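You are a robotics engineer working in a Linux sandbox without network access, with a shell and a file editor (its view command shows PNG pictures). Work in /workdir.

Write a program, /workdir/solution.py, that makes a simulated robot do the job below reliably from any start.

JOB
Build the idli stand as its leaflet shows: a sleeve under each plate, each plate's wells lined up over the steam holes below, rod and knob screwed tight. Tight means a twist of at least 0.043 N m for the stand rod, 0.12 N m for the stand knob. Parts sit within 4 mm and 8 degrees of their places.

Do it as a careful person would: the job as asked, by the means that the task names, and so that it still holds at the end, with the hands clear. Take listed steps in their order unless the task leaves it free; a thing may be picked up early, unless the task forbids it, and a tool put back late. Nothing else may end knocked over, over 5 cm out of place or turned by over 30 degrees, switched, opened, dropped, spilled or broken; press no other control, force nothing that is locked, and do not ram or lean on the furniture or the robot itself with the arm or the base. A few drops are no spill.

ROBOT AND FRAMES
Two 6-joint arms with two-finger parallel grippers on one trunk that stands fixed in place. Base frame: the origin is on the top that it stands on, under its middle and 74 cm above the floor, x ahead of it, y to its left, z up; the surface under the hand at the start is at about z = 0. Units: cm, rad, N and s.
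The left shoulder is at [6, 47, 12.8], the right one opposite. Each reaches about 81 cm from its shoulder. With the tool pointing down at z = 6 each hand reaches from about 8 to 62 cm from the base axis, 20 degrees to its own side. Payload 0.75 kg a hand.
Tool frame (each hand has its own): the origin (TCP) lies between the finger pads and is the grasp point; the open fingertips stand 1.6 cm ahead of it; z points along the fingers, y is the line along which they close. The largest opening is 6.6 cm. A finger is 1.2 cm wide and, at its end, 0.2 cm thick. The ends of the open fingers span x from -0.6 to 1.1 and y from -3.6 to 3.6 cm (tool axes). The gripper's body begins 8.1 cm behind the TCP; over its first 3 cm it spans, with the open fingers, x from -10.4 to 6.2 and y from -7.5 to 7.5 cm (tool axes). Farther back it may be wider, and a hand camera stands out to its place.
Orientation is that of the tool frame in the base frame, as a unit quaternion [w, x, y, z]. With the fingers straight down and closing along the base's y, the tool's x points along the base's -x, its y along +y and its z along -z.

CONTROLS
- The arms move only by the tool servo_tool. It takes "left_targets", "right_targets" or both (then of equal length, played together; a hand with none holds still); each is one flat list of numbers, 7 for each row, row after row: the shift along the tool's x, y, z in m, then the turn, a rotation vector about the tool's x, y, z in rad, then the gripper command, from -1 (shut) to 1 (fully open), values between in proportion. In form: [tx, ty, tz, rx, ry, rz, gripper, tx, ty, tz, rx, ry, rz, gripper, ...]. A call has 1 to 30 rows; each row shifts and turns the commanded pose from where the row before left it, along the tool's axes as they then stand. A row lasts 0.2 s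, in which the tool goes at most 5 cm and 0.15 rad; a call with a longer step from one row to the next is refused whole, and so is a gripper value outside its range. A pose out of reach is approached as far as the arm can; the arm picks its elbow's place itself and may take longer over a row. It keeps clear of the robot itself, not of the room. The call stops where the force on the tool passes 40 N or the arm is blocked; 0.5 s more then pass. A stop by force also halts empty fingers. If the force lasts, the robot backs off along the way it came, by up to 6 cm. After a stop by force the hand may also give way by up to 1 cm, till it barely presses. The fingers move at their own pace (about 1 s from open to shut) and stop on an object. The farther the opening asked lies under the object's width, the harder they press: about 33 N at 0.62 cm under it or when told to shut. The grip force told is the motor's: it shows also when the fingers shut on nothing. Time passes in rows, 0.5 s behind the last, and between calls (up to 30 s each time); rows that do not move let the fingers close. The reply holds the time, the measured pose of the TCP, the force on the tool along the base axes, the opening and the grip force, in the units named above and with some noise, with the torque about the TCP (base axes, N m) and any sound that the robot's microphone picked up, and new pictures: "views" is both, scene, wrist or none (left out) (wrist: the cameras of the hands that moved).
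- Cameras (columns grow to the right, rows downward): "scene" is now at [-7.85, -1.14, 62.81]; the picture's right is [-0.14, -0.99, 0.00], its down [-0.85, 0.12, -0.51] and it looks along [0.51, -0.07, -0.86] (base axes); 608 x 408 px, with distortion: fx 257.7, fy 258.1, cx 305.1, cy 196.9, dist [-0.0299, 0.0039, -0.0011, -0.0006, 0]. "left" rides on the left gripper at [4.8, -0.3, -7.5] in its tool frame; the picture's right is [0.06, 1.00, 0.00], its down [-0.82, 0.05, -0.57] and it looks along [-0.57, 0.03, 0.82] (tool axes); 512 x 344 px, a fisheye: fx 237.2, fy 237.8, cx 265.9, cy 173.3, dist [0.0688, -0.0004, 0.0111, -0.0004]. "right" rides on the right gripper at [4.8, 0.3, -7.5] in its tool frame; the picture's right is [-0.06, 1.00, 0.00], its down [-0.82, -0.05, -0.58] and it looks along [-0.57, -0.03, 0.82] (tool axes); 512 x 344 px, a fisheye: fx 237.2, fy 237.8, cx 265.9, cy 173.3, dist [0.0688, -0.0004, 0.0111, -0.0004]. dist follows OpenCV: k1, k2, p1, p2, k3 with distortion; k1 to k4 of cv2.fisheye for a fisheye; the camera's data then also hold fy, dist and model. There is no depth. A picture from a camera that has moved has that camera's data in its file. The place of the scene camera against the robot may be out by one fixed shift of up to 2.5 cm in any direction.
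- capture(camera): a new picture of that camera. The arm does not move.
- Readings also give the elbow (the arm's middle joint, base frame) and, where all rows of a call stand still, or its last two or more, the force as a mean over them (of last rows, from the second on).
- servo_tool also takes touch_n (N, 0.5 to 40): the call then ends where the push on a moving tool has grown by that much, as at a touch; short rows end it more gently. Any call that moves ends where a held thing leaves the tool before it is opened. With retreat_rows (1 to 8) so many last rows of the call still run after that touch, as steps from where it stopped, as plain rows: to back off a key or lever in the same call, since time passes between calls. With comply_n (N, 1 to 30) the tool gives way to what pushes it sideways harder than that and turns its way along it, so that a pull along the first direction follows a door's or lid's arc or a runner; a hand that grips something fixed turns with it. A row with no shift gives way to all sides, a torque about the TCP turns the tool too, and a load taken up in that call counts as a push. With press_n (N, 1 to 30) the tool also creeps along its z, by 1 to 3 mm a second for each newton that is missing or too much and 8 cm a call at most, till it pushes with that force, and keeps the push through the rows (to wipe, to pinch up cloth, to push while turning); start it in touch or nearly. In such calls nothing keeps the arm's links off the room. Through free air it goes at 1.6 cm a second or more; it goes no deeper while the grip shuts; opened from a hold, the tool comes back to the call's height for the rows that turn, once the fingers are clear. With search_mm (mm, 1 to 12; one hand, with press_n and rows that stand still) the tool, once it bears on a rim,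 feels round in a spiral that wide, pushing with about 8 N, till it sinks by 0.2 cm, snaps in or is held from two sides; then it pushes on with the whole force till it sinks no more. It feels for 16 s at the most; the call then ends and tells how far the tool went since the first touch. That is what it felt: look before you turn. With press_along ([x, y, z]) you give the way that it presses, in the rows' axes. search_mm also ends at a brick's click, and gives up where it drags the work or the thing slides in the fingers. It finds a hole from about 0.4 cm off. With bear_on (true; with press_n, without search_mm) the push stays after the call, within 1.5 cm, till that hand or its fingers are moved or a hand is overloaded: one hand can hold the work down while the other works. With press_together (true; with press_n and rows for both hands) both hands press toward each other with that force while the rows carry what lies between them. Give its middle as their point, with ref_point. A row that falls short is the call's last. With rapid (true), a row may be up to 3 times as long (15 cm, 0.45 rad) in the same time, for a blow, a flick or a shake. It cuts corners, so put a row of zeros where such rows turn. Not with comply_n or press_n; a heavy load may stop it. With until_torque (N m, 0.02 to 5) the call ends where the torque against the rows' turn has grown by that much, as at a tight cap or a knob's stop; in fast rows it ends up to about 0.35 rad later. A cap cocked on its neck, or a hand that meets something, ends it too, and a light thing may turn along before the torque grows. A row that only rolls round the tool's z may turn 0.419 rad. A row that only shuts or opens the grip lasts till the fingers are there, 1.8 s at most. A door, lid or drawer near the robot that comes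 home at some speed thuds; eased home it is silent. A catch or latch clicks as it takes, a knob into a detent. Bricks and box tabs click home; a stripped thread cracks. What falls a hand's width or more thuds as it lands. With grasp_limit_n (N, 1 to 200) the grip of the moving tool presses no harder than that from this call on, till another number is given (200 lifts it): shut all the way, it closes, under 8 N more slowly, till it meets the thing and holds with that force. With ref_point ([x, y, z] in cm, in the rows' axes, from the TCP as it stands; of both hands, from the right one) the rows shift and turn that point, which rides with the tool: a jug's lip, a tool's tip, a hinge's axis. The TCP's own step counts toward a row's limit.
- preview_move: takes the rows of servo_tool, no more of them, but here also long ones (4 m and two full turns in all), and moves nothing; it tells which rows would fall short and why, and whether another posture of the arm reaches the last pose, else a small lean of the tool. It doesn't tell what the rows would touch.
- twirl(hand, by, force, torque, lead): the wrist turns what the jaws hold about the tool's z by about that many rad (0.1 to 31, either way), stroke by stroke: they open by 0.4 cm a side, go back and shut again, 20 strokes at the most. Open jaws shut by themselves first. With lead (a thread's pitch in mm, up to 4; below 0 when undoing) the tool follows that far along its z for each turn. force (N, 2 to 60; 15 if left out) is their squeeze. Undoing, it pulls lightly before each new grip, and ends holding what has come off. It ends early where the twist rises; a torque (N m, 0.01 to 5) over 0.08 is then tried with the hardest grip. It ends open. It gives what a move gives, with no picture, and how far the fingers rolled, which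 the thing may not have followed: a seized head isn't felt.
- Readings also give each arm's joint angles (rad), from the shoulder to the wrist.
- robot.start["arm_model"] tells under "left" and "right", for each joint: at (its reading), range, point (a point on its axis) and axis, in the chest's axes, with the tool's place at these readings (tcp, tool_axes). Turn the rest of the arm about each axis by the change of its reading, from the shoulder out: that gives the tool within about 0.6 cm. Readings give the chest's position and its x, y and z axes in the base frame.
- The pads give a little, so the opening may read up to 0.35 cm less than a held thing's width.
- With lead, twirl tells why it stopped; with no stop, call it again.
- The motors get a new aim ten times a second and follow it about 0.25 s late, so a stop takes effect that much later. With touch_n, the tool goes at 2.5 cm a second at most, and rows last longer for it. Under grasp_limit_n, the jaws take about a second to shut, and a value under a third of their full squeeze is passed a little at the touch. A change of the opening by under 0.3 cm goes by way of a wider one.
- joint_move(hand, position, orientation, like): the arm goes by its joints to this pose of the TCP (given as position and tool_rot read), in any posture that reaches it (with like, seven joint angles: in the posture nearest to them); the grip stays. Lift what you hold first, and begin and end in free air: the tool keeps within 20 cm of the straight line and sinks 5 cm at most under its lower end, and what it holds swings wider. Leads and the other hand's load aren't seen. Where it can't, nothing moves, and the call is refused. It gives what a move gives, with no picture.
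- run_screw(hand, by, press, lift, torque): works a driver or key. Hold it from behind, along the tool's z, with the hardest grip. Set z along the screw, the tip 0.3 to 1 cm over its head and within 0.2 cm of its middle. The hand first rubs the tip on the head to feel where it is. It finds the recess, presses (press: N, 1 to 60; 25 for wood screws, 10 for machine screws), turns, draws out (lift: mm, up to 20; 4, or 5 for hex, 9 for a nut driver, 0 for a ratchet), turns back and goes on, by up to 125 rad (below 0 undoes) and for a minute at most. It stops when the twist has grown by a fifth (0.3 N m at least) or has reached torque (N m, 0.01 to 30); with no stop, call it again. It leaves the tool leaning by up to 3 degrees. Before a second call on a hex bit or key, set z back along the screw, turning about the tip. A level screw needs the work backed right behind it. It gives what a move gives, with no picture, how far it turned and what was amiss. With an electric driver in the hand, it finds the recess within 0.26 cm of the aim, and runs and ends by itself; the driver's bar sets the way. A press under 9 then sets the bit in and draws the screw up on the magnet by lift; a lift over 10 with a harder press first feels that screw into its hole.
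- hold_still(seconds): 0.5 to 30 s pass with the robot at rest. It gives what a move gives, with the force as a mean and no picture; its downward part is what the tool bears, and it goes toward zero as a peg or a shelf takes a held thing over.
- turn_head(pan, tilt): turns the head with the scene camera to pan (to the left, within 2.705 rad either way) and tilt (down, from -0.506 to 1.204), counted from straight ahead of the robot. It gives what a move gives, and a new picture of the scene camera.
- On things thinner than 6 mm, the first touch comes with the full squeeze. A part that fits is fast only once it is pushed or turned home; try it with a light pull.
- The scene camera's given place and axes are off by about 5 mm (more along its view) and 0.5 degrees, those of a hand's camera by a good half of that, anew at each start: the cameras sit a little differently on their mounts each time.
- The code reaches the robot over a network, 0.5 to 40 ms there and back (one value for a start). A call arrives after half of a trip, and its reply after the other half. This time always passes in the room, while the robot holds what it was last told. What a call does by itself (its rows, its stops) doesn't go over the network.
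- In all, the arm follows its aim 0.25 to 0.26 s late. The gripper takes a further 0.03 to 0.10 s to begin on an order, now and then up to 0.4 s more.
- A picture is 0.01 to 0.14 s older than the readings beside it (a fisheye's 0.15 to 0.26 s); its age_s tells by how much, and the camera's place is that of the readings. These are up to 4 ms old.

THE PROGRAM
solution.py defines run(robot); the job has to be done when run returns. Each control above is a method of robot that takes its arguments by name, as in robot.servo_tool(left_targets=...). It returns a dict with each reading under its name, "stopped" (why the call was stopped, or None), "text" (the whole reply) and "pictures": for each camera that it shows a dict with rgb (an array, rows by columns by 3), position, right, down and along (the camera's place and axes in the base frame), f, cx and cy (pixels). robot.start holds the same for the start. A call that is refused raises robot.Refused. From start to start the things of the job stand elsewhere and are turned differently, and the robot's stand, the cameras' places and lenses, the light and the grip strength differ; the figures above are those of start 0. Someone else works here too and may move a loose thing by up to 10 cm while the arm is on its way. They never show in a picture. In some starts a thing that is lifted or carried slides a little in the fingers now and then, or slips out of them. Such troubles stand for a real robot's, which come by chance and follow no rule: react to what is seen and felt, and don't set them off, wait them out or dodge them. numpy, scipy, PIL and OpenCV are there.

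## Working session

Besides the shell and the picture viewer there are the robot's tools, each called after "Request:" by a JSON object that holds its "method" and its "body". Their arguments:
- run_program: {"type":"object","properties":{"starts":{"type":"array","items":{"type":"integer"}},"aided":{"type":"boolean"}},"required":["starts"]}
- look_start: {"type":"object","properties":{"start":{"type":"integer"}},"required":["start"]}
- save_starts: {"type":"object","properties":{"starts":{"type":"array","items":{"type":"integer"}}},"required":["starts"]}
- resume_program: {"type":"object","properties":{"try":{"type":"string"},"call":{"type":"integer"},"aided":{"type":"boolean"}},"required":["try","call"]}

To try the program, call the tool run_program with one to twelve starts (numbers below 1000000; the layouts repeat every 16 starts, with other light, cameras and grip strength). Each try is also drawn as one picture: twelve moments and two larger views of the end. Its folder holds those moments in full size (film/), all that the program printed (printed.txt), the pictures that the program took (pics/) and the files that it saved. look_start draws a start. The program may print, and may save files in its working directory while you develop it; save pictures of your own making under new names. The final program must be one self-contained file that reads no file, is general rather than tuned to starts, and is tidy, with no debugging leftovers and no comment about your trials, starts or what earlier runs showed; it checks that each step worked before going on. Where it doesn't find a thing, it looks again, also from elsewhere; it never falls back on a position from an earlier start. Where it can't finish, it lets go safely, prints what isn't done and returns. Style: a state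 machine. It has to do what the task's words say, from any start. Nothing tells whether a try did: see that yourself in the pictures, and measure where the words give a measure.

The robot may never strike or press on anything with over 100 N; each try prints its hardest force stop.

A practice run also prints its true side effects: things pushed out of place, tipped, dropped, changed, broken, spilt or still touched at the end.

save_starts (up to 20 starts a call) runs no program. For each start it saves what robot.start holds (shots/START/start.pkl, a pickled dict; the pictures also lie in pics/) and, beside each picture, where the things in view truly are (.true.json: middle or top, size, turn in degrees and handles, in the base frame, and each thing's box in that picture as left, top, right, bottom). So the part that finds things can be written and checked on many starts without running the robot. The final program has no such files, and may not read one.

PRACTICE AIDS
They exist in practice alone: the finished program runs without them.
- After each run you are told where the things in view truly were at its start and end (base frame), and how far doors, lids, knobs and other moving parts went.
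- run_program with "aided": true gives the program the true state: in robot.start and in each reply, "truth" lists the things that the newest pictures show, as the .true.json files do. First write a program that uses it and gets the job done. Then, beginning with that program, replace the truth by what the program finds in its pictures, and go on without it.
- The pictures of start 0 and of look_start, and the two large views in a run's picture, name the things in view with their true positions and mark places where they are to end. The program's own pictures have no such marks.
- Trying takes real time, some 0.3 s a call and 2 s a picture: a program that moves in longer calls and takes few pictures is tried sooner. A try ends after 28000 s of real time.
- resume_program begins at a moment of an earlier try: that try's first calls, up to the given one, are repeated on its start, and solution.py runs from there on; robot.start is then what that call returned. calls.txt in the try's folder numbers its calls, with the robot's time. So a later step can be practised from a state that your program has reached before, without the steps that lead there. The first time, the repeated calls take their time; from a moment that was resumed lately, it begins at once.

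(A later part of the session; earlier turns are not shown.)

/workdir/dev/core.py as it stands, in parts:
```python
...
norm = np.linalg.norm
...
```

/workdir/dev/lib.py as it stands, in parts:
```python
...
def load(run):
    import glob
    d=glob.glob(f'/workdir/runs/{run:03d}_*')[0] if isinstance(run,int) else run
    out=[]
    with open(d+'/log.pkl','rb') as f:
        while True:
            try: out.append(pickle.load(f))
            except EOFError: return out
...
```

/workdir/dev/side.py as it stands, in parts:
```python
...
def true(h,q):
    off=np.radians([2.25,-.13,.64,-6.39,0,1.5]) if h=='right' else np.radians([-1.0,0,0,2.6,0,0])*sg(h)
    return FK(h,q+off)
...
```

```bash
cd /workdir; sed -n 1,248p src/80_job.py; sed -n 512,580p src/80_job.py; python3 - <<'E'
import json,glob,numpy as np,pickle
for s in range(16):
    f=glob.glob(f'shots/{s}/pics/*scene*.true.json')
    if not f: print(s,'none'); continue
    T=json.load(open(f[0])); T=T if isinstance(T,list) else T.get('things',T)
    for t in T:
        if 'foot' in t['name']:
            p=np.array(t['middle'][:2]); print(s,p,np.round([np.linalg.norm(p-(6,47)),np.linalg.norm(p-(6,-47))],1))
S=pickle.load(open('shots/0/start.pkl','rb'))
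print([j['range'] for j in S['arm_model']['right']['joints']] if 'joints' in S['arm_model']['right'] else S['arm_model']['right'])
E
```

```text
# -------------------------------------------------------------------------- the state machine

PATIENCE = 9                 # troubles with one part before the job is given up
GIVE = 0.18                  # share of a push on the rod by which the fingers give way


class Job:
    """Each state is a method that does one step, checks it and returns the next state."""

    def __init__(self, robot):
        self.rig, self.bench = Rig(robot), Bench()
        self.hands = [Hand(arm, self.bench) for arm in self.rig.arms]
        self.hand = self.hands[0]       # the hand at work
        self.part = self.grip = None    # what it is to take, and how
        self.aside = None               # where it is to put that down, if it cannot fit it from that grip
        self.taken = False              # whether a part has been lifted and not been seen at rest since
        self.before = None              # the picture of the table before that
        self.seat = self.fall = None    # where its load is to go, and from how high
        self.top = None                 # the top of the rod as that hand has measured it
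        self.calibrated = False
        self.over_rod = False           # whether the load would go on the rod if it fell
        self.twist = 0.0                # by how much the plates below the top one are turned off their places
        self.heights = {}               # of rod and knob before they were turned
        self.tight = set()
        self.misses = 0                 # tries to fit the present load
        self.troubles = Counter()       # by the number of parts on the stand

    @property
    def helper(self):
        return next(hand for hand in self.hands if hand is not self.hand)

    @property
    def wanted(self):
        """The kind of part that goes on next."""
        return ORDER[len(self.bench.stack)]

    def run(self, state):
        while state:
            try:
                state = state()
            except (Trouble, ValueError) as trouble:     # the latter comes from a fit that degenerates
                print(f"{state.__name__}: {trouble}")
                state = self.recover if self.is_patient() else self.give_up

    def is_patient(self):
        """Counts a trouble and tells whether to go on."""
        self.troubles[len(self.bench.stack)] += 1
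        return self.troubles[len(self.bench.stack)] < PATIENCE

    # Getting to know the robot and the table.

    def clear_view(self):
        """Measures the fingers in their cameras and swings both arms up and aside."""
        for arm in self.rig.arms:
            self.rig.calibration.add_fingers(arm.side, find_fingers(self.rig.robot.start["pictures"][arm.side], arm))
            waist = arm.joints[0]
            drawn_in = placed(pointing(0, [0])[0], 0 * Z, (SHOULDER[arm.side] + 25 * level(waist)) * (1, 1, 0) + 29 * Z)
            arm.follow(arm.model.joints_for(np.array([drawn_in, PARKING[arm.side]])), 23)
        return self.map_table

    def map_table(self):
        self.rig.call("turn_head", pan=0.0, tilt=1.0)
        calibration, view = self.rig.calibration, self.rig.scene_view()
        for fit in find_plates(view, (-5, 70, -75, 65), rough=True):
            calibration.add_plate(fit, 5)
        if len(calibration.marks) < 3:
            raise Trouble("too few plates are in sight")
        calibration.solve()
        view.pose = calibration.scene_pose(view.told)
        self.bench.frame(view)
        self.bench.survey(view)
        return self.calibrate

    def calibrate(self):
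        """Each arm looks at the plates on its side in six postures."""
        calibration = self.rig.calibration
        postures = [(-50, 10, 20), (40, 25, 28), (50, 0, 20), (-40, 20, 28), (-30, 25, 21), (60, 5, 25)]
        for hand in self.hands:
            shoulder = SHOULDER[hand.arm.side]
            plates = sorted(calibration.marks, key=lambda mark: apart(mark, shoulder))[:3]
            for index, (aside, tilt, distance) in enumerate(postures):
                point = np.array([*plates[index // 2][:2], PLATE_FLOOR])
                tools, cost = vantages(hand.arm, self.bench.things, point[None], distance, [tilt], 8, least=4)
                cost += 8 * abs(wrap(heading(tools[:, :3, 1]) - heading(point - shoulder) - (90 + aside) * DEG))
                if np.isfinite(cost).any():
                    hand.go(tools[cost.argmin()], margin=5)
                    view = hand.look(exact=True)
                    for fit in find_plates(view, around(view.eye, 35), rough=True):
                        calibration.add_plate(fit, 7)
                    misses = calibration.solve()
            hand.park()
        if np.median(misses) > 5:
            raise Trouble("the pictures of the plates do not agree")
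        self.bench.loose, self.bench.leaflet, self.calibrated = [], None, True
        return self.survey

    def survey(self):
        for hand in (self.hand, self.helper):
            hand.park()
        if not self.calibrated:
            return self.map_table
        view = self.rig.scene_view()
        self.bench.frame(view)
        self.bench.survey(view)
        if not self.taken:
            self.before = view.smooth.astype(np.uint8)
        return self.choose

    def choose(self):
        """Settles on the next step."""
        stack, load = self.bench.stack, self.hand.arm.load
        if load and (self.aside is not None or self.misses > 4):
            return self.put_down
        if load:
            return self.bring_rod if load.kind == "rod" else self.aim
        if self.taken:
            return self.retrace
        if stack and "rod" not in self.tight:
            return self.hold_foot
        if len(stack) == len(ORDER):
            return self.finish if "knob" in self.tight else self.screw_knob
        return self.plan if self.bench.foot and self.candidates() else self.search

    def candidates(self):
        return [part for part in self.bench.loose if part.kind == self.wanted and part.failures < 5]

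    # Parts that are lost, or that do not rest in the usual way.

    def views_of(self, place, distance):
        """Pictures of a place from new sides, by the nearer hand first."""
        for hand in sorted(self.hands, key=lambda hand: apart(place, SHOULDER[hand.arm.side])):
            if hand is not self.hand:
                self.hand.park()
                self.hand = hand
            yield from hand.views_of(place[None], distance, (15, 0, 30, 45), 3)

    def examine(self, guess, reach=2.5):
        """Looks closely, from two sides, for a part near a guess; returns it if it is the wanted kind."""
        views = list(itertools.islice(self.views_of(guess.middle, 16 if guess.small else 21), 2))
        part = find_fallen(views, guess, reach, self.bench.supports(below=guess.middle[2]))
        is_wanted = part and part.kind == self.wanted
        if is_wanted and self.bench.stack and norm(part.place - self.seats()[0][0, :3, 3]) < 1:
            self.bench.stack.append(part)
        elif part:
            self.bench.enter(part)
        return part if is_wanted else None

    def look_closer(self):
        if not self.examine(self.part):
            self.part.failures += 3
        return self.survey

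    def retrace(self):
        """Looks for a part that has fallen where the picture of the table has changed.  The rod
        falls on its tip and topples away from there, unless it drops into the foot or the holder."""
        bench, parted, self.taken = self.bench, self.hand.arm.parted, False
        view = self.rig.scene_view().without(bench.fittings + [bench.leaflet] * bool(bench.leaflet))
        guesses = newcomers(view, self.before, bench.area, bench.supports(), self.wanted)
        part = next(filter(None, map(self.examine, guesses)), None)
        if self.wanted == "rod" and not part:
            rod = Thing("rod", self.seats()[0][0])
            bench.stack += [rod] * bool(self.hand.find_seated(rod))
            bench.rod_in_holder = not bench.stack
        elif self.wanted == "rod" and (part.middle - parted)[:2] @ part.pose[:2, 2] < 0:
            part.pose = part.pose @ end_over_end(ROD_LENGTH)
        return self.survey

    def search(self):
        """Goes over the table with the cameras of the hands, outward from where the last part was,
        and looks into the dishes as well."""
        bench, kind = self.bench, self.wanted
        bench.loose = [part for part in bench.loose if part.kind != kind]
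        small = bench.foot and kind in TUMBLES
        dishes = (bench.plates[-1:] or [bench.foot]) + [part for part in bench.loose if part.kind == "plate"]
        if small and any(self.examine(Thing(kind, raised(dish.pose, 1)), 5.6) for dish in dishes):
            return self.survey
        near, far, right, left = bench.area
        spots = [np.array([x, y, 1.0]) for x in np.linspace(near + 10, far - 10, 4)
                 for y in np.linspace(right + 10, left - 10, 6)]
        for spot in sorted(spots, key=lambda spot: apart(spot, self.hand.arm.parted)):
            for view in itertools.islice(self.views_of(spot, 26), 1):
                area = bench.on_table(around(spot, 18))
                if small:
                    clear = view.without([thing for thing in bench.besides(bench.holder) if not thing.small])
                    guesses = [Thing(kind, standing(*place[:2])) for place in grey_spots(clear, area, 1.4, 2.0, 0.25)]
                else:
                    bench.take_in(view, area)
                    guesses = [Thing(kind, at) for at in plate_spots(view, area, 1.0) if kind == "plate"]
                if bench.foot and self.candidates() or any(map(self.examine, guesses[:3])):
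                    return self.survey
        self.troubles[len(bench.stack)] += PATIENCE // 2
        raise Trouble(f"no {kind if bench.foot else 'foot'} is to be found")

    # Taking a part.

    def seats(self):
        """The poses in which the next part may come to rest, and the height at which it enters."""
        bench = self.bench
        kind, yaws = self.wanted, AZIMUTHS
        if kind == "plate" and bench.plates:
            yaws = heading(bench.plates[-1].pose[:, 0]) - self.twist + WELL_STEP * (np.arange(3) + 0.5)
        entry = BOSS_TOP if kind == "rod" else bench.rod_top[2] - HANDLING[kind].mouth
        return standing(*bench.foot.place[:2], SEATS[len(bench.stack)], yaws), entry

    def reluctance(self, part):
        """Parts that are in the way, or soon will be, go first, and then those that need a special grip."""
        distance = apart(part.middle, self.bench.foot.place)
        urgent = part.small and distance < 13 or part.askew or part.middle[2] - part.depth > BOARD[2] + 0.3
        return 0.12 * distance + 4 * part.failures - 5 * part.lying - 20 * urgent

    def best_fit(self, part, things):
        """The hand and the grip with which a part is best taken and then fitted, if there are any."""
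        options, others = [], [thing for thing in things if thing is not part]
        for hand in self.hands:
            tools, cost = grip_costs(hand.arm, part, others)
            holds = ways_up(part, inverse(tools) @ part.pose)
            fitting, _ = fit_costs(hand.arm, part.kind, holds.reshape(-1, 4, 4), *self.seats(), others)
            cost = cost + fitting.min(1).reshape(holds.shape[:2]).min(0)
            options += [(price, (hand, tool, None)) for price, tool in zip(cost, tools) if np.isfinite(price)]
        return min(options, key=lambda option: option[0], default=(0, None))[1]

    def best_detour(self, part, things):
        """A hand, a grip and a place to put a part down, from which it can be fitted."""
        others = [thing for thing in things if thing is not part]
        options = [(price, hand, tool) for hand in self.hands if part.small or part.lying
                   for tool, price in zip(*grip_costs(hand.arm, part, others, any_way=True))]
        for _, hand, tool in sorted(options, key=lambda option: option[0])[:6]:
            for rest in free_rests(hand.arm, part, tool, others):
                if self.best_fit(Thing(part.kind, rest), others):
                    return hand, tool, rest
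        return None

    def plan(self):
        """Chooses the next part, the arm and the grip."""
        tries = [(self.reluctance(part) + extra, part, way) for part in self.candidates()
                 for extra, way in ((0, self.best_fit), (14, self.best_detour))]
        for _, part, way in sorted(tries, key=lambda entry: entry[0]):
            self.part, in_holder = part, part.kind == "rod" and not part.lying
            if not part.examined and not in_holder and (part.lying or part.failures or way == self.best_detour):
                return self.look_closer
            choice = way(part, self.bench.things)
            if choice:
                self.hand, self.grip, self.aside = choice
                return self.pick
        raise Trouble(f"no {self.wanted} can be taken and fitted")


    def recover(self):
        """Frees the hands after a trouble."""
        arm = self.hand.arm
        with contextlib.suppress(Trouble):
            self.hand.look()
        if self.over_rod and (not arm.load or self.entry()[2] > HANDLING[arm.load.kind].entered):
            return self.release
        self.over_rod = False
        for hand in (self.hand, self.helper):
            hand.back_away()
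        return self.survey

    def finish(self):
        print("The idli stand is built.")

    def give_up(self):
        steps = [self.put_down] * bool(self.hand.arm.load)
        for step in steps + [move for hand in self.hands for move in (hand.back_away, hand.park)]:
            with contextlib.suppress(Trouble):
                step()
        left = [f"fit the {kind}" for kind in ORDER[len(self.bench.stack):]]
        left += [f"tighten the {kind}" for kind in ("rod", "knob") if kind not in self.tight]
        print("Not done:", ", ".join(left))


def run(robot):
    job = Job(robot)
    job.run(job.clear_view)Traceback (most recent call last):
  File "<stdin>", line 8, in <module>
KeyError: 'middle'
```

```bash
cd /workdir; python3 - <<'E'
import json,glob,numpy as np,pickle
for s in range(16):
    f=glob.glob(f'shots/{s}/pics/*scene*.true.json')
    if not f: print(s,'none'); continue
    T=json.load(open(f[0])); T=T if isinstance(T,list) else T.get('things',T)
    for t in T:
        if 'foot' in t['name']:
            if s==0: print(t)
            k=[k for k in t if 'middle' in k or 'top' in k or 'pos' in k][0]
            p=np.array(t[k][:2]); print(s,p,np.round([np.linalg.norm(p-(6,47)),np.linalg.norm(p-(6,-47))],1))
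S=pickle.load(open('shots/0/start.pkl','rb'))
print(str(S['arm_model']['right'])[:1500])
E
for r in 032 038 039 041; do grep -A32 "== screw_knob" runs/${r}_*/trace.txt | cut -c1-170 | head -34; done; for r in 032 034 036 038 039 041; do echo $r; grep -A16 "== hold_foot" runs/${r}_*/trace.txt | grep -E "inspect|slide|refit"| cut -c1-150 | tail -7; done; cat dev/tplan.py | head -60
```

```text
{'name': 'idli stand foot', 'centre': [29.8, 6.6, 0.9], 'size': [11.6, 11.6, 1.8], 'yaw': -90.0, 'tilt': 0, 'foot_top_z': [0.0, 1.8], 'box': [239, 178, 281, 214]}
0 [0.  1.8] [45.6 49.2]
1 [0.  1.8] [45.6 49.2]
2 [0.  1.8] [45.6 49.2]
3 [0.  1.8] [45.6 49.2]
4 [0.  1.8] [45.6 49.2]
5 [0.  1.8] [45.6 49.2]
6 [0.  1.8] [45.6 49.2]
7 [0.  1.8] [45.6 49.2]
8 [0.  1.8] [45.6 49.2]
9 [0.  1.8] [45.6 49.2]
10 [0.  1.8] [45.6 49.2]
11 [0.  1.8] [45.6 49.2]
12 [0.  1.8] [45.6 49.2]
13 [0.  1.8] [45.6 49.2]
14 [0.  1.8] [45.6 49.2]
15 [0.  1.8] [45.6 49.2]
{'at': [1.05732, 0.30927, 0.0, 1.03166, 0.00384, 1.81549, 1.05296], 'range': [[-3.05433, 3.05433], [-1.81514, 1.22173], [0.0, 0.0], [0.03491, 3.10669], [-3.05433, 3.05433], [-1.8326, 2.19911], [-3.05433, 3.05433]], 'point': [[6.0, -47.0, -4.8], [6.0, -47.0, 0.0], [6.0, -47.0, 0.0], [13.27, -34.1, 26.77], [22.84, -17.14, 31.32], [27.62, -8.66, 33.6], [27.51, -8.78, 23.13]], 'axis': [[0.0, 0.0, 1.0], [-0.871, 0.4913, 0.0], [0.0, 0.0, 0.0], [-0.871, 0.4913, 0.0], [0.4784, 0.8481, 0.2277], [-0.8714, 0.4905, 0.0038], [-0.0106, -0.0111, -0.9999]], 'slides': [False, False, False, False, False, False, False], 'tcp': [27.42, -8.88, 13.63], 'tool_axes': [[-0.9999, -0.0043, 0.0099], [-0.0044, 0.9999, -0.0111], [-0.0098, -0.0111, -0.9999]]}
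 570 == screw_knob n=14 right t=869 real=2190
 572     seek <genexpr> q0.90 s0.98 d[ 0.05 -0.06  0.32] r[0. 0. 0.]
 575     seek <genexpr> q0.61 s0.95 d[0.1  0.02 0.36] r[-0.  0.  0.]
 575     intersect [ 18.89 -10.25  21.37] miss 0.05 moved [-0.03 -0.06  0.37] | true [18.7, -10.4, 11.2] err [-0.12 -0.1  -0.38] yaw -46.0 tilt 0
 575     pinpoint the knob [ 18.89 -10.25  21.37] | true [18.7, -10.4, 22.8] err [-0.12 -0.1   0.17] yaw 106.0 tilt 0
 578     slide r z 27.0 miss [ 0.02 -0.09  0.11] [ 0.2 -0.1  0.2] F [1.5, 3.7, 1.8]
 579     slide r z 25.7 miss [-0.13  0.04  0.04] [ 0.3 -0.   0.3] F [1.0, 4.6, 1.2]
 580     slide r z 24.7 miss [ 0.08 -0.14  0.08] [-0.1 -0.1 -0.3] F [1.2, 3.8, 1.9]
 581     slide r z 27.0 miss [-0.07  0.14 -0.1 ] [0.  0.1 0.1] F [-0.6, -3.3, -2.5]
 582     slide r z 25.7 miss [0.14 0.   0.12] [-0.   0.2  0.1] F [2.1, 3.8, 1.6]
 583     slide r z 24.7 miss [-0.04 -0.02 -0.09] [-0.1  0.1 -0. ] F [2.1, 4.8, 1.5]
 586     TRUE before wind back M [-0.08, 0.06, 0.01] q6 0.019 [('eeve', 15.6, 123.0), ('late', 20.1, 150.0), ('late', 17.0, -150.0), ('knob', 22.8, 106.0)] [[18.7, -10.4,
 588     roll 5.4 {'grasp_limit_n': 8} None q6 2.69 M [0.07, -0.02, 0.01] F [0.0, -2.5, 0.3] [ 18.96 -10.32  24.55] 2.91
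 590     TRUE before wind back M [0.07, 0.0, 0.0] q6 2.698 [('eeve', 15.6, 120.0), ('late', 20.1, 147.0), ('late', 17.0, -153.0), ('knob', 22.8, 157.0)] [[18.8, -10.5, 22
 592     roll 5.4 {'grasp_limit_n': 8} None q6 2.69 M [-0.09, -0.01, 0.02] F [0.7, 2.7, 0.9] [ 18.78 -10.11  24.48] 2.91
 594     TRUE before wind back M [-0.03, 0.0, 0.05] q6 2.696 [('eeve', 15.6, 118.0), ('late', 20.1, 145.0), ('late', 17.0, -155.0), ('knob', 22.7, -151.0)] [[18.7, -10.4,
 596     roll 5.4 {'grasp_limit_n': 8} None q6 2.70 M [0.01, 0.03, 0.03] F [0.6, 1.0, 0.4] [ 18.83 -10.2   24.31] 2.85
 598     TRUE before wind back M [0.01, 0.07, -0.01] q6 2.703 [('eeve', 15.6, 118.0), ('late', 20.1, 145.0), ('late', 17.0, -155.0), ('knob', 22.6, -99.0)] [[18.7, -10.4,
 600     roll 5.4 {'grasp_limit_n': 8} None q6 2.70 M [0.09, -0.11, 0.05] F [1.3, 0.0, 2.9] [ 18.89 -10.21  24.19] 2.91
 602     TRUE before wind back M [0.05, -0.08, -0.04] q6 2.702 [('eeve', 15.6, 118.0), ('late', 20.1, 145.0), ('late', 17.0, -155.0), ('knob', 22.5, -48.0)] [[18.7, -10.4
 604     roll 5.4 {'grasp_limit_n': 8} None q6 2.69 M [-0.05, -0.06, 0.01] F [0.1, 1.1, 3.3] [ 18.86 -10.22  24.05] 2.91
 606     TRUE before wind back M [-0.03, -0.05, 0.01] q6 2.696 [('eeve', 15.6, 118.0), ('late', 20.1, 145.0), ('late', 17.0, -155.0), ('knob', 22.4, 3.0)] [[18.7, -10.4, 
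 608     roll 5.4 {'grasp_limit_n': 8} None q6 2.70 M [0.03, -0.15, 0.02] F [-0.3, -0.8, 2.5] [ 18.91 -10.24  23.92] 2.85
 610     TRUE before wind back M [-0.03, -0.14, 0.06] q6 2.702 [('eeve', 15.6, 117.0), ('late', 20.1, 144.0), ('late', 17.0, -157.0), ('knob', 22.3, 53.0)] [[18.7, -10.4,
 612     roll 5.4 {'grasp_limit_n': 8} None q6 2.68 M [-0.09, 0.0, 0.15] F [1.0, 2.3, 1.2] [ 18.85 -10.25  23.78] 2.85
 614     TRUE before wind back M [-0.06, 0.04, 0.14] q6 2.683 [('eeve', 15.6, 116.0), ('late', 20.1, 143.0), ('late', 17.0, -157.0), ('knob', 22.2, 113.0)] [[18.7, -10.5,
 618     TRUE shut M [-0.08, 0.06, -0.01] q6 -2.675 [('eeve', 15.6, 116.0), ('late', 20.1, 143.0), ('late', 17.0, -157.0), ('knob', 22.2, 113.0)] [[18.7, -10.5, 22.2]]
 619     roll 2.3 {'until_torque': 0.16} stopped in row 3 (ri q6 -2.61 M [-0.04, 0.09, -0.09] F [0.5, 0.1, 2.2] [ 18.84 -10.26  23.75] 2.79
 621     TRUE 0.16 {} True M [-0.01, 0.08, -0.06] q6 -2.611 [('eeve', 15.6, 116.0), ('late', 20.1, 143.0), ('late', 17.0, -157.0), ('knob', 22.2, 110.0)] [[18.7, -10.5, 2
 623     TRUE before wind back M [-0.05, 0.07, -0.07] q6 -2.610 [('eeve', 15.6, 116.0), ('late', 20.1, 143.0), ('late', 17.0, -157.0), ('knob', 22.2, 110.0)] [[18.7, -10.
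 627     TRUE shut M [-0.04, 0.07, 0.0] q6 -2.716 [('eeve', 15.6, 116.0), ('late', 20.1, 143.0), ('late', 17.0, -157.0), ('knob', 22.2, 110.0)] [[18.7, -10.5, 22.2]]
 628     roll 2.3 {'until_torque': 0.16} stopped in row 3 (ri q6 -2.63 M [-0.08, 0.08, -0.06] F [0.9, 1.9, 1.7] [ 18.84 -10.28  23.74] 2.85
 630     TRUE 0.16 {} True M [-0.05, 0.07, -0.05] q6 -2.628 [('eeve', 15.6, 116.0), ('late', 20.1, 143.0), ('late', 17.0, -157.0), ('knob', 22.2, 105.0)] [[18.7, -10.5, 2
 588 == screw_knob n=14 right t=892 real=2090
 590     seek <genexpr> q0.90 s1.00 d[-0.03 -0.09  0.05] r[ 0.  0. -0.]
 593     seek <genexpr> q0.56 s1.00 d[0.14 0.11 0.05] r[ 0.  0. -0.]
 593     intersect [ 20.32 -10.22  21.41] miss 0.03 moved [-0.01 -0.08  0.21] 
 593     pinpoint the knob [ 20.32 -10.22  21.41] 
 596     slide r z 27.0 miss [-0.02 -0.04  0.1 ] [ 0.1 -0.3 -0.1] F [1.8, 5.3, 2.2]
 597     slide r z 25.7 miss [-0.01 -0.    0.09] [ 0.  -0.2  0.2] F [0.9, 3.9, 2.0]
 598     slide r z 24.7 miss [ 0.09 -0.05  0.09] [ 0.3 -0.3 -0.1] F [2.0, 3.7, 1.6]
 601     roll 5.4 {'grasp_limit_n': 8} None q6 2.69 M [0.02, -0.02, 0.03] F [-0.4, 0.9, 2.3] [ 20.36 -10.21  24.81] 2.88
 603     roll 5.4 {'grasp_limit_n': 8} None q6 2.70 M [-0.02, -0.05, 0.01] F [-0.4, 2.6, 1.5] [ 20.3  -10.24  24.65] 2.91
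 605     roll 5.4 {'grasp_limit_n': 8} None q6 2.70 M [-0.15, 0.0, 0.0] F [0.3, 1.7, 4.0] [ 20.34 -10.19  24.57] 2.88
 607     roll 5.4 {'grasp_limit_n': 8} None q6 2.70 M [-0.05, 0.07, 0.05] F [0.2, 1.2, 3.3] [ 20.36 -10.18  24.45] 2.86
 609     roll 5.4 {'grasp_limit_n': 8} None q6 2.70 M [-0.07, -0.01, 0.03] F [-0.4, 2.1, 2.3] [ 20.34 -10.18  24.23] 2.88
 611     roll 5.4 {'grasp_limit_n': 8} None q6 2.70 M [-0.16, 0.03, 0.02] F [0.1, 1.0, 2.0] [ 20.4  -10.26  24.1 ] 2.91
 613     roll 5.4 {'grasp_limit_n': 8} None q6 2.69 M [0.01, -0.05, 0.08] F [1.1, 2.3, -0.1] [ 20.37 -10.24  23.93] 2.88
 616     roll 3.2 {'until_torque': 0.18} stopped in row 4 (ri q6 -2.47 M [-0.11, -0.03, -0.1] F [-0.5, 0.6, 1.3] [ 20.43 -10.25  23.94] 2.77
 617     roll 0.6 {'until_torque': 0.18} stopped in row 3 (ri q6 -2.40 M [-0.13, 0.04, -0.12] F [0.9, 1.5, 2.2] [ 20.42 -10.26  23.94] 2.77
 618     roll 0.6 {'until_torque': 0.18} stopped in row 4 (ri q6 -2.30 M [-0.09, 0.09, -0.07] F [-0.1, 1.2, 1.3] [ 20.42 -10.26  23.94] 2.77
 619     roll 2.3 {'grasp_limit_n': 200} None q6 -0.02 M [0.09, -0.05, -0.03] F [-0.9, -0.9, -1.0] [ 20.42 -10.26  23.93] 4.59
 620     slide r z 28.9 miss [ 0.02  0.02 -0.27] [-0.1  0.2 -0.1] F [-0.8, -4.4, -3.5]
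 620 == check_knob n=14 right t=977 real=2468
 623     seek <genexpr> q0.73 s1.00 d[0.14 0.06 0.05] r[-0.  0.  0.]
 626     seek <genexpr> q0.90 s1.00 d[ 0.01 -0.    0.09] r[-0.  0.  0.]
 626     intersect [ 20.38 -10.3   20.76] miss 0.03 moved [ 0.06 -0.08  0.16] 
 626     pinpoint the knob [ 20.38 -10.3   20.76] 
 626 == survey n=14 right t=986 real=2480
 628   loose  foot [ 20.38 -10.3 ] 
 628 == choose n=14 right t=988 real=2488
 628 == finish n=14 right t=988 real=2488
 582 == screw_knob n=14 right t=854 real=1877
 584     seek <genexpr> q0.92 s1.00 d[-0.02 -0.01  0.03] r[-0. -0. -0.]
 587     seek <genexpr> q0.67 s1.00 d[ 0.03 -0.02 -0.01] r[-0.  0. -0.]
 587     intersect [ 13.63 -10.05  21.21] miss 0.04 moved [ 0.01 -0.01  0.01] 
 587     pinpoint the knob [ 13.63 -10.05  21.21] 
 590     slide r z 26.8 miss [-0.14 -0.    0.03] [-0.2  0.   0.1] F [0.9, 4.0, 1.8]
 591     slide r z 25.5 miss [ 0.04  0.06 -0.03] [-0.3  0.1  0. ] F [0.7, 3.5, 2.5]
 592     slide r z 24.5 miss [ 0.01 -0.03 -0.01] [ 0.1 -0.   0.1] F [1.6, 3.4, 2.2]
 595     roll 5.4 {'grasp_limit_n': 8} None q6 2.69 M [0.0, -0.1, 0.06] F [-1.1, 0.0, 0.2] [ 13.6  -10.    24.44] 2.88
 597     roll 5.4 {'grasp_limit_n': 8} None q6 2.71 M [-0.06, 0.03, 0.04] F [-0.4, 0.7, 0.4] [13.58 -9.92 24.33] 2.93
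 599     roll 5.4 {'grasp_limit_n': 8} None q6 2.69 M [-0.13, 0.0, 0.07] F [0.2, 0.9, 3.7] [13.58 -9.95 24.26] 2.88
 601     roll 5.4 {'grasp_limit_n': 8} None q6 2.70 M [-0.12, 0.05, 0.0] F [-0.8, 0.7, 4.2] [13.57 -9.97 24.2 ] 2.86
 603     roll 5.4 {'grasp_limit_n': 8} None q6 2.70 M [-0.14, 0.01, 0.0] F [-1.0, 0.7, 4.7] [13.59 -9.98 24.02] 2.9
 605     roll 5.4 {'grasp_limit_n': 8} None q6 2.70 M [-0.12, -0.01, 0.08] F [-0.9, 1.9, 4.6] [13.57 -9.95 23.88] 2.93
 607     roll 5.4 {'grasp_limit_n': 8} None q6 2.68 M [-0.07, -0.01, 0.18] F [0.8, 2.8, 3.4] [13.54 -9.91 23.76] 2.9
 610     roll 3.2 {'until_torque': 0.18} stopped in row 3 (ri q6 -2.63 M [-0.1, -0.13, -0.12] F [0.3, 0.4, 1.5] [13.65 -9.96 23.71] 2.78
 611     roll 0.6 {'until_torque': 0.18} stopped in row 4 (ri q6 -2.54 M [-0.09, -0.1, -0.12] F [0.2, 1.7, 1.7] [13.66 -9.96 23.71] 2.78
 612     roll 0.6 {'until_torque': 0.18} stopped in row 4 (ri q6 -2.45 M [-0.04, -0.09, -0.1] F [-0.5, -0.2, 0.1] [13.7  -9.98 23.71] 2.78
 613     roll 2.5 {'grasp_limit_n': 200} None q6 -0.02 M [-0.06, 0.01, -0.01] F [1.3, 1.3, 1.6] [13.72 -9.96 23.71] 4.58
 614     slide r z 28.7 miss [-0.01 -0.   -0.21] [-0.5  0.1 -0.5] F [-0.1, -4.0, -2.5]
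 614 == check_knob n=14 right t=935 real=2142
 617     seek <genexpr> q0.88 s1.00 d[0.04 0.01 0.05] r[ 0. -0. -0.]
 620     seek <genexpr> q0.68 s1.00 d[ 0.05  0.05 -0.05] r[-0.  0. -0.]
 620     intersect [ 13.68 -10.08  20.62] miss 0.03 moved [ 0.05 -0.03  0.02] 
 620     pinpoint the knob [ 13.68 -10.08  20.62] 
 620 == survey n=14 right t=943 real=2153
 622   loose  foot [ 13.68 -10.08] 
 622 == choose n=14 right t=946 real=2158
 622 == finish n=14 right t=946 real=2158
 556 == screw_knob n=14 right t=783 real=1923
 558     seek <genexpr> q0.74 s1.00 d[-0.04  0.07  0.03] r[-0. -0.  0.]
 561     seek <genexpr> q0.82 s0.68 d[-0.07 -0.03  0.01] r[-0. -0. -0.]
 561     intersect [30.91 -6.67 21.3 ] miss 0.01 moved [-0.01 -0.    0.1 ] 
 561     pinpoint the knob [30.91 -6.67 21.3 ] 
 564     slide r z 26.9 miss [ 0.04 -0.03 -0.05] [ 0.  -0.2 -0. ] F [4.0, 5.9, 3.4]
 565     slide r z 25.6 miss [ 0.03 -0.09  0.03] [ 0.1 -0.1 -0. ] F [3.2, 6.0, 3.4]
 566     slide r z 24.6 miss [-0.2  -0.09  0.06] [-0.1  0.1  0.1] F [0.0, 0.0, -0.6]
 567     slide r z 26.9 miss [ 0.2   0.06 -0.25] [-0.2 -0.  -0.1] F [-3.4, -5.0, -3.5]
 568     slide r z 25.6 miss [0.   0.06 0.02] [ 0.1 -0.  -0. ] F [4.1, 4.8, 2.7]
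 569     slide r z 24.6 miss [-0.01  0.03  0.  ] [-0.   0.   0.1] F [2.8, 5.6, 2.3]
 572     roll 5.4 {'grasp_limit_n': 8} None q6 2.69 M [-0.06, 0.06, 0.05] F [2.5, 2.3, 4.2] [31.04 -6.82 24.45] 2.89
 574     roll 5.4 {'grasp_limit_n': 8} None q6 2.70 M [-0.08, 0.05, 0.03] F [0.6, 0.0, 3.2] [31.07 -6.83 24.38] 2.92
 576     roll 5.4 {'grasp_limit_n': 8} None q6 2.70 M [0.03, 0.07, 0.01] F [0.6, -0.5, 1.2] [30.93 -6.74 24.37] 2.92
 578     roll 5.4 {'grasp_limit_n': 8} None q6 2.69 M [0.06, 0.07, 0.06] F [-0.5, -0.5, 1.5] [30.95 -6.79 24.13] 2.86
 580     roll 5.4 {'grasp_limit_n': 8} None q6 2.70 M [-0.13, 0.03, 0.04] F [1.7, 1.5, 1.6] [30.93 -6.77 24.07] 2.89
 582     roll 5.4 {'grasp_limit_n': 8} None q6 2.70 M [0.0, 0.06, 0.0] F [0.5, 1.1, 0.6] [30.9  -6.65 23.88] 2.92
 584     roll 5.4 {'grasp_limit_n': 8} None q6 2.68 M [-0.02, -0.05, 0.16] F [0.2, 1.3, 1.0] [30.9  -6.71 23.83] 2.86
 587     roll 3.2 {'until_torque': 0.18} stopped in row 3 (ri q6 -2.51 M [0.13, -0.09, -0.08] F [-2.5, -1.7, -0.7] [30.81 -6.64 23.8 ] 2.79
 588     roll 0.6 {'until_torque': 0.18} stopped in row 3 (ri q6 -2.37 M [0.13, -0.15, -0.11] F [-1.3, -2.3, -0.3] [30.77 -6.63 23.8 ] 2.79
 589     roll 0.6 {'until_torque': 0.18} stopped in row 4 (ri q6 -2.16 M [0.24, -0.08, -0.08] F [-2.1, -2.4, -0.4] [30.62 -6.64 23.78] 2.79
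 590     roll 2.2 {'grasp_limit_n': 200} None q6 -0.02 M [0.08, -0.1, -0.01] F [-1.1, -0.6, 0.4] [30.62 -6.62 23.81] 4.59
 591     slide r z 27.3 miss [ 0.03  0.11 -0.32] [-0.4  0.1 -0.5] F [-3.7, -5.2, -3.4]
 591 == check_knob n=14 right t=868 real=2342
 594     seek <genexpr> q0.72 s0.75 d[ 0.04 -0.27  0.1 ] r[ 0.  0. -0.]
 597     seek <genexpr> q0.85 s1.00 d[-0.03 -0.27  0.05] r[-0. -0.  0.]
 597     intersect [30.64 -6.72 20.65] miss 0.01 moved [-0.28 -0.05  0.05] 
 597     pinpoint the knob [30.64 -6.72 20.65] 
 597 == survey n=14 right t=875 real=2355
 599   loose  foot [30.64 -6.72] 
 599 == choose n=14 right t=878 real=2359
 599 == finish n=14 right t=878 real=2359
032
 101     seek inspect q0.69 s0.72 d[ 0.03 -0.01  0.04] r[-0.1 -0.   0. ]
 101     inspect foot [19.05 -9.92  0.69] | true [18.7, -10.1, 0.9] err [ 0.05 -0.07 -0.21] yaw 74.0 tilt 0
 102     slide l z 3.6 miss [-0.18 -0.04 -0.02] [ 0.1 -0.3 -0.1] F [-0.4, -0.4, 1.5]
 103     slide l z 2.5 miss [-0.06 -0.02  0.03] [ 0.2 -0.1 -0.1] F [-0.8, 1.8, 2.7]
 111     slide r z 22.8 miss [-0.01 -0.02  0.02] [-0.1  0.3  0.3] F [1.4, 4.0, 1.5]
 112     slide r z 21.5 miss [-0.01 -0.08  0.08] [-0.2 -0.2  0.2] F [1.7, 4.4, 2.0]
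 113     slide r z 20.5 miss [-0.01  0.03 -0.1 ] [-0.1 -0.  -0.1] F [1.5, 0.5, 2.0]
034
  69     inspect foot [ 22.91 -12.21   0.68] 
  70     slide l z 3.5 miss [-0.28  0.08 -0.29] [ 0.6  0.1 -0.3] F [-0.3, 0.1, 1.2]
  71     slide l z 2.4 miss [-0.03 -0.01  0.06] [0.1 0.1 0.4] F [-0.4, 0.1, 1.4]
  73     slide l z 2.4 miss [0.   0.05 0.02] [-0.1 -0.1 -0.4] F [1.6, -4.5, -3.3]
  74     seek inspect q0.68 s0.46 d[ 0.08  0.07 -0.03] r[ 0. -0. -0.]
  74     inspect foot [22.35 -9.72  0.64] 
  82     slide r z 22.8 miss [-0.02  0.14  0.07] [ 0.2 -0.4  0.1] F [1.1, 3.3, 0.6]
036
  84     inspect foot [ 22.91 -12.39   0.52] | true [23.2, -12.5, 0.9] err [ 0.09 -0.07 -0.38] yaw -90.0 tilt 0
  85     slide l z 3.4 miss [-0.29  0.06 -0.21] [ 0.4 -0.1 -0.4] F [0.5, -0.1, 1.0]
  86     slide l z 2.3 miss [-0.09 -0.    0.  ] [ 0.1  0.  -0.2] F [-0.6, 0.3, 3.6]
  88     slide l z 2.3 miss [0.22 0.01 0.01] [-0.1 -0.2  0.5] F [1.7, -5.1, -2.9]
  89     seek refit q0.63 s0.54 d[ 0.41  0.09 -0.01] r[ 0.  -0.1  0. ]
  89     refit 0.63
  89     inspect foot [20.99 -9.97  0.51] | true [21.2, -10.1, 0.9] err [ 0.16 -0.05 -0.39] yaw -89.0 tilt 0
038
 110     inspect foot [ 23.1  -12.27   0.56] 
 111     slide l z 3.4 miss [-0.1   0.12 -0.16] [0.  0.2 0.1] F [0.0, -0.1, 0.6]
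 112     slide l z 2.3 miss [-0.07  0.08  0.  ] [ 0.4 -0.  -0.2] F [-1.4, 4.1, 4.2]
 114     slide l z 2.3 miss [ 0.05 -0.12  0.03] [-0.2 -0.4 -0. ] F [2.1, -4.6, -2.0]
 115     seek refit q0.75 s0.45 d[ 0.15 -0.08  0.03] r[ 0.1 -0.1  0. ]
 115     refit 0.75
 115     inspect foot [ 20.91 -10.02   0.58] 
039
  82     inspect foot [ 12.5  -13.79   0.47] 
  83     slide l z 3.3 miss [ 0.19  0.18 -0.45] [ 0.6 -0.2  0.3] F [0.1, -0.2, 1.2]
  84     slide l z 2.2 miss [0.11 0.1  0.03] [0.  0.  0.3] F [0.2, -0.2, 2.0]
  86     slide l z 2.3 miss [-0.07 -0.06  0.04] [-0.2  0.3 -0. ] F [2.0, -5.8, -2.1]
  87     seek refit q0.58 s0.69 d[0.09 0.67 0.06] r[ 0. -0. -0.]
  87     refit 0.58
  87     inspect foot [ 13.24 -10.7    0.53] 
041
  71     refit 0.74
  71     inspect foot [31.17 -6.74  0.51] 
  72     slide l z 3.4 miss [-0.01  0.04 -0.3 ] [ 0.3  0.1 -0.2] F [0.0, -0.5, 0.7]
  73     slide l z 2.3 miss [-0.1   0.02  0.02] [0.3 0.2 0.2] F [-0.2, -0.9, 1.7]
  75     seek refit q0.53 s0.60 d[-0.13  0.29  0.02] r[ 0. -0.  0.]
  75     refit 0.53
  75     inspect foot [31.04 -6.45  0.53] 
"""offline: kinematic dry run of the planning on the surveyed layouts"""
import sys,time; sys.path.insert(0,'/workdir/dev')
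from surv import *
import core
class FakeRobot:
    Refused=RuntimeError
    def __init__(s,r): s.start=dict(r)
def setarm(arm,T):
    q=arm.model.joints_for(T); assert np.isfinite(q).all(); t=chain(q)[2]; r=arm.rig.reading
    r[arm.side+'_position']=t[:3,3]+SHOULDER[arm.side]; r[arm.side+'_tool_rot']=np.roll(Rotation.from_matrix(t[:3,:3]).as_quat(),1); r[arm.side+'_grip_width']=arm.span
def trav(h,T,log):
    a=h.arm; t=time.time(); q=a.model.joints_for(T)
    try:
        w=Room(a,h.bench.things,a.span,a.load).route(q,2.5); log.append(f'{len(w)}'+('!%.1f'%(time.time()-t) if time.time()-t>1 else ''))
    except Trouble: log.append('NOWAY')
    setarm(a,T)
def desc(T): 
    z=T[:3,2]; y=T[:3,1]; return f'az{heading(np.cross(y,Z))/DEG:.0f} t{np.arccos(-z[2])/DEG:.0f}'
def dry(s,verbose):
    r,v,T=survey(s); job=Job(FakeRobot(r)); b=job.bench; b.frame(v); b.survey(v)
    for h in job.hands: setarm(h.arm,PARKING[h.arm.side])
    out=[f'L{s}',str(len(b.loose))]; t0=time.time()
    for k,kind in enumerate(ORDER):
        log=[]
        try:
            if k==1 and s==1: b.loose.append(Thing('sleeve',pose(np.array([t['centre'] for t in T if 'spacer' in t['name'] and t['centre'][2]<1.2][0])*[1,1,0])@laid('sleeve',0)))
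            while 1:
                st=job.plan()
                if st==job.look_closer: job.part.examined=True; out.append('(look)'); continue
                if job.aside is not None: out.append(f'(detour {job.hand.arm.side[0]} {desc(job.grip)} -> {job.aside[:3,3].round()})'); job.part.pose=job.aside; continue
                break
            h=job.hand; a=h.arm; p=job.part; a.span=HANDLING[kind].opening
            if kind=='rod': sides(a,*viewpoints(a,b.things,raised(job.grip,9),carry(p.pose,ROD_LENGTH*Z)+STUB_POINTS,1.5),carry(p.pose,ROD_LENGTH*Z))
            trav(h,backed_off(job.grip),log); b.loose.remove(p); a.load=Thing(kind,inverse(job.grip)@p.pose); a.span=HANDLING[kind].width; setarm(a,raised(job.grip,7))
            E=job.choose_seat()
            if kind=='rod':
                trav(h,raised(E,4),log); setarm(a,raised(E,1.6)); print('   rod',desc(job.grip),desc(E))
            else:
                V=sides(a,*viewpoints(a,b.things,raised(E,3.5),b.rod_top+STUB_POINTS,1.5),b.rod_top)
                for x in V[:2]: trav(h,x,log)
                log.append(str([np.r_[x[:3,3]-raised(E,3.5)[:3,3],turn_of(x[:3,:3]@E[:3,:3].T)[2]/DEG].round().astype(int).tolist() for x in V]).replace(' ','')); trav(h,raised(E,3.3),log)
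            setarm(a,raised(job.seat,job.fall)@inverse(a.load.pose)@pose(-6*Z)); a.load=None; a.span=6.6
            b.stack.append(Thing(kind,job.seat.copy()))
            if kind=='rod':
                b.stack[0].pose[2,3]=.6; setarm(a,PARKING[a.side]); f0=b.foot.place.copy()
                for x in job.hands: x.take_hold=x.inspect=lambda *q,**k:None; x.arm.slide=lambda *q,**k:None
                job.hold_foot(); out.append('shift%.1f'%apart(f0,b.foot.place))
            else:
                pl=kind=='plate'; pts=job.seat[:3,3]+(np.array([PLATE_FLOOR*Z,*WELLS]) if pl else np.array([[0,0,2.4],[0,0,.5]]))
                tl,c=vantages(a,b.things,pts,*((19,(12,25,0),4) if pl else (15,(25,38,12),3))); log.append(f'chk{np.isfinite(c).sum()}')
            trav(h,PARKING[a.side],log)
            line=f'{kind[0]}{a.side[0].upper()} {desc(job.grip)}>{desc(E)} f{job.fall:.1f} '+' '.join(log)
            if verbose or 'NOWAY' in line or '!' in line or 'chk0' in line: print('  ',k,line)
            out.append(f'{kind[0]}{a.side[0].upper()}'+(f'{job.fall:.0f}' if job.fall>1 else ''))
        except Trouble as e:
            print('  ',k,kind,'TROUBLE',e,log); break
    print(' '.join(out),'%.0fs'%(time.time()-t0),flush=True)
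for s in sys.argv[2:]: dry(int(s),sys.argv[1]=='v')
```

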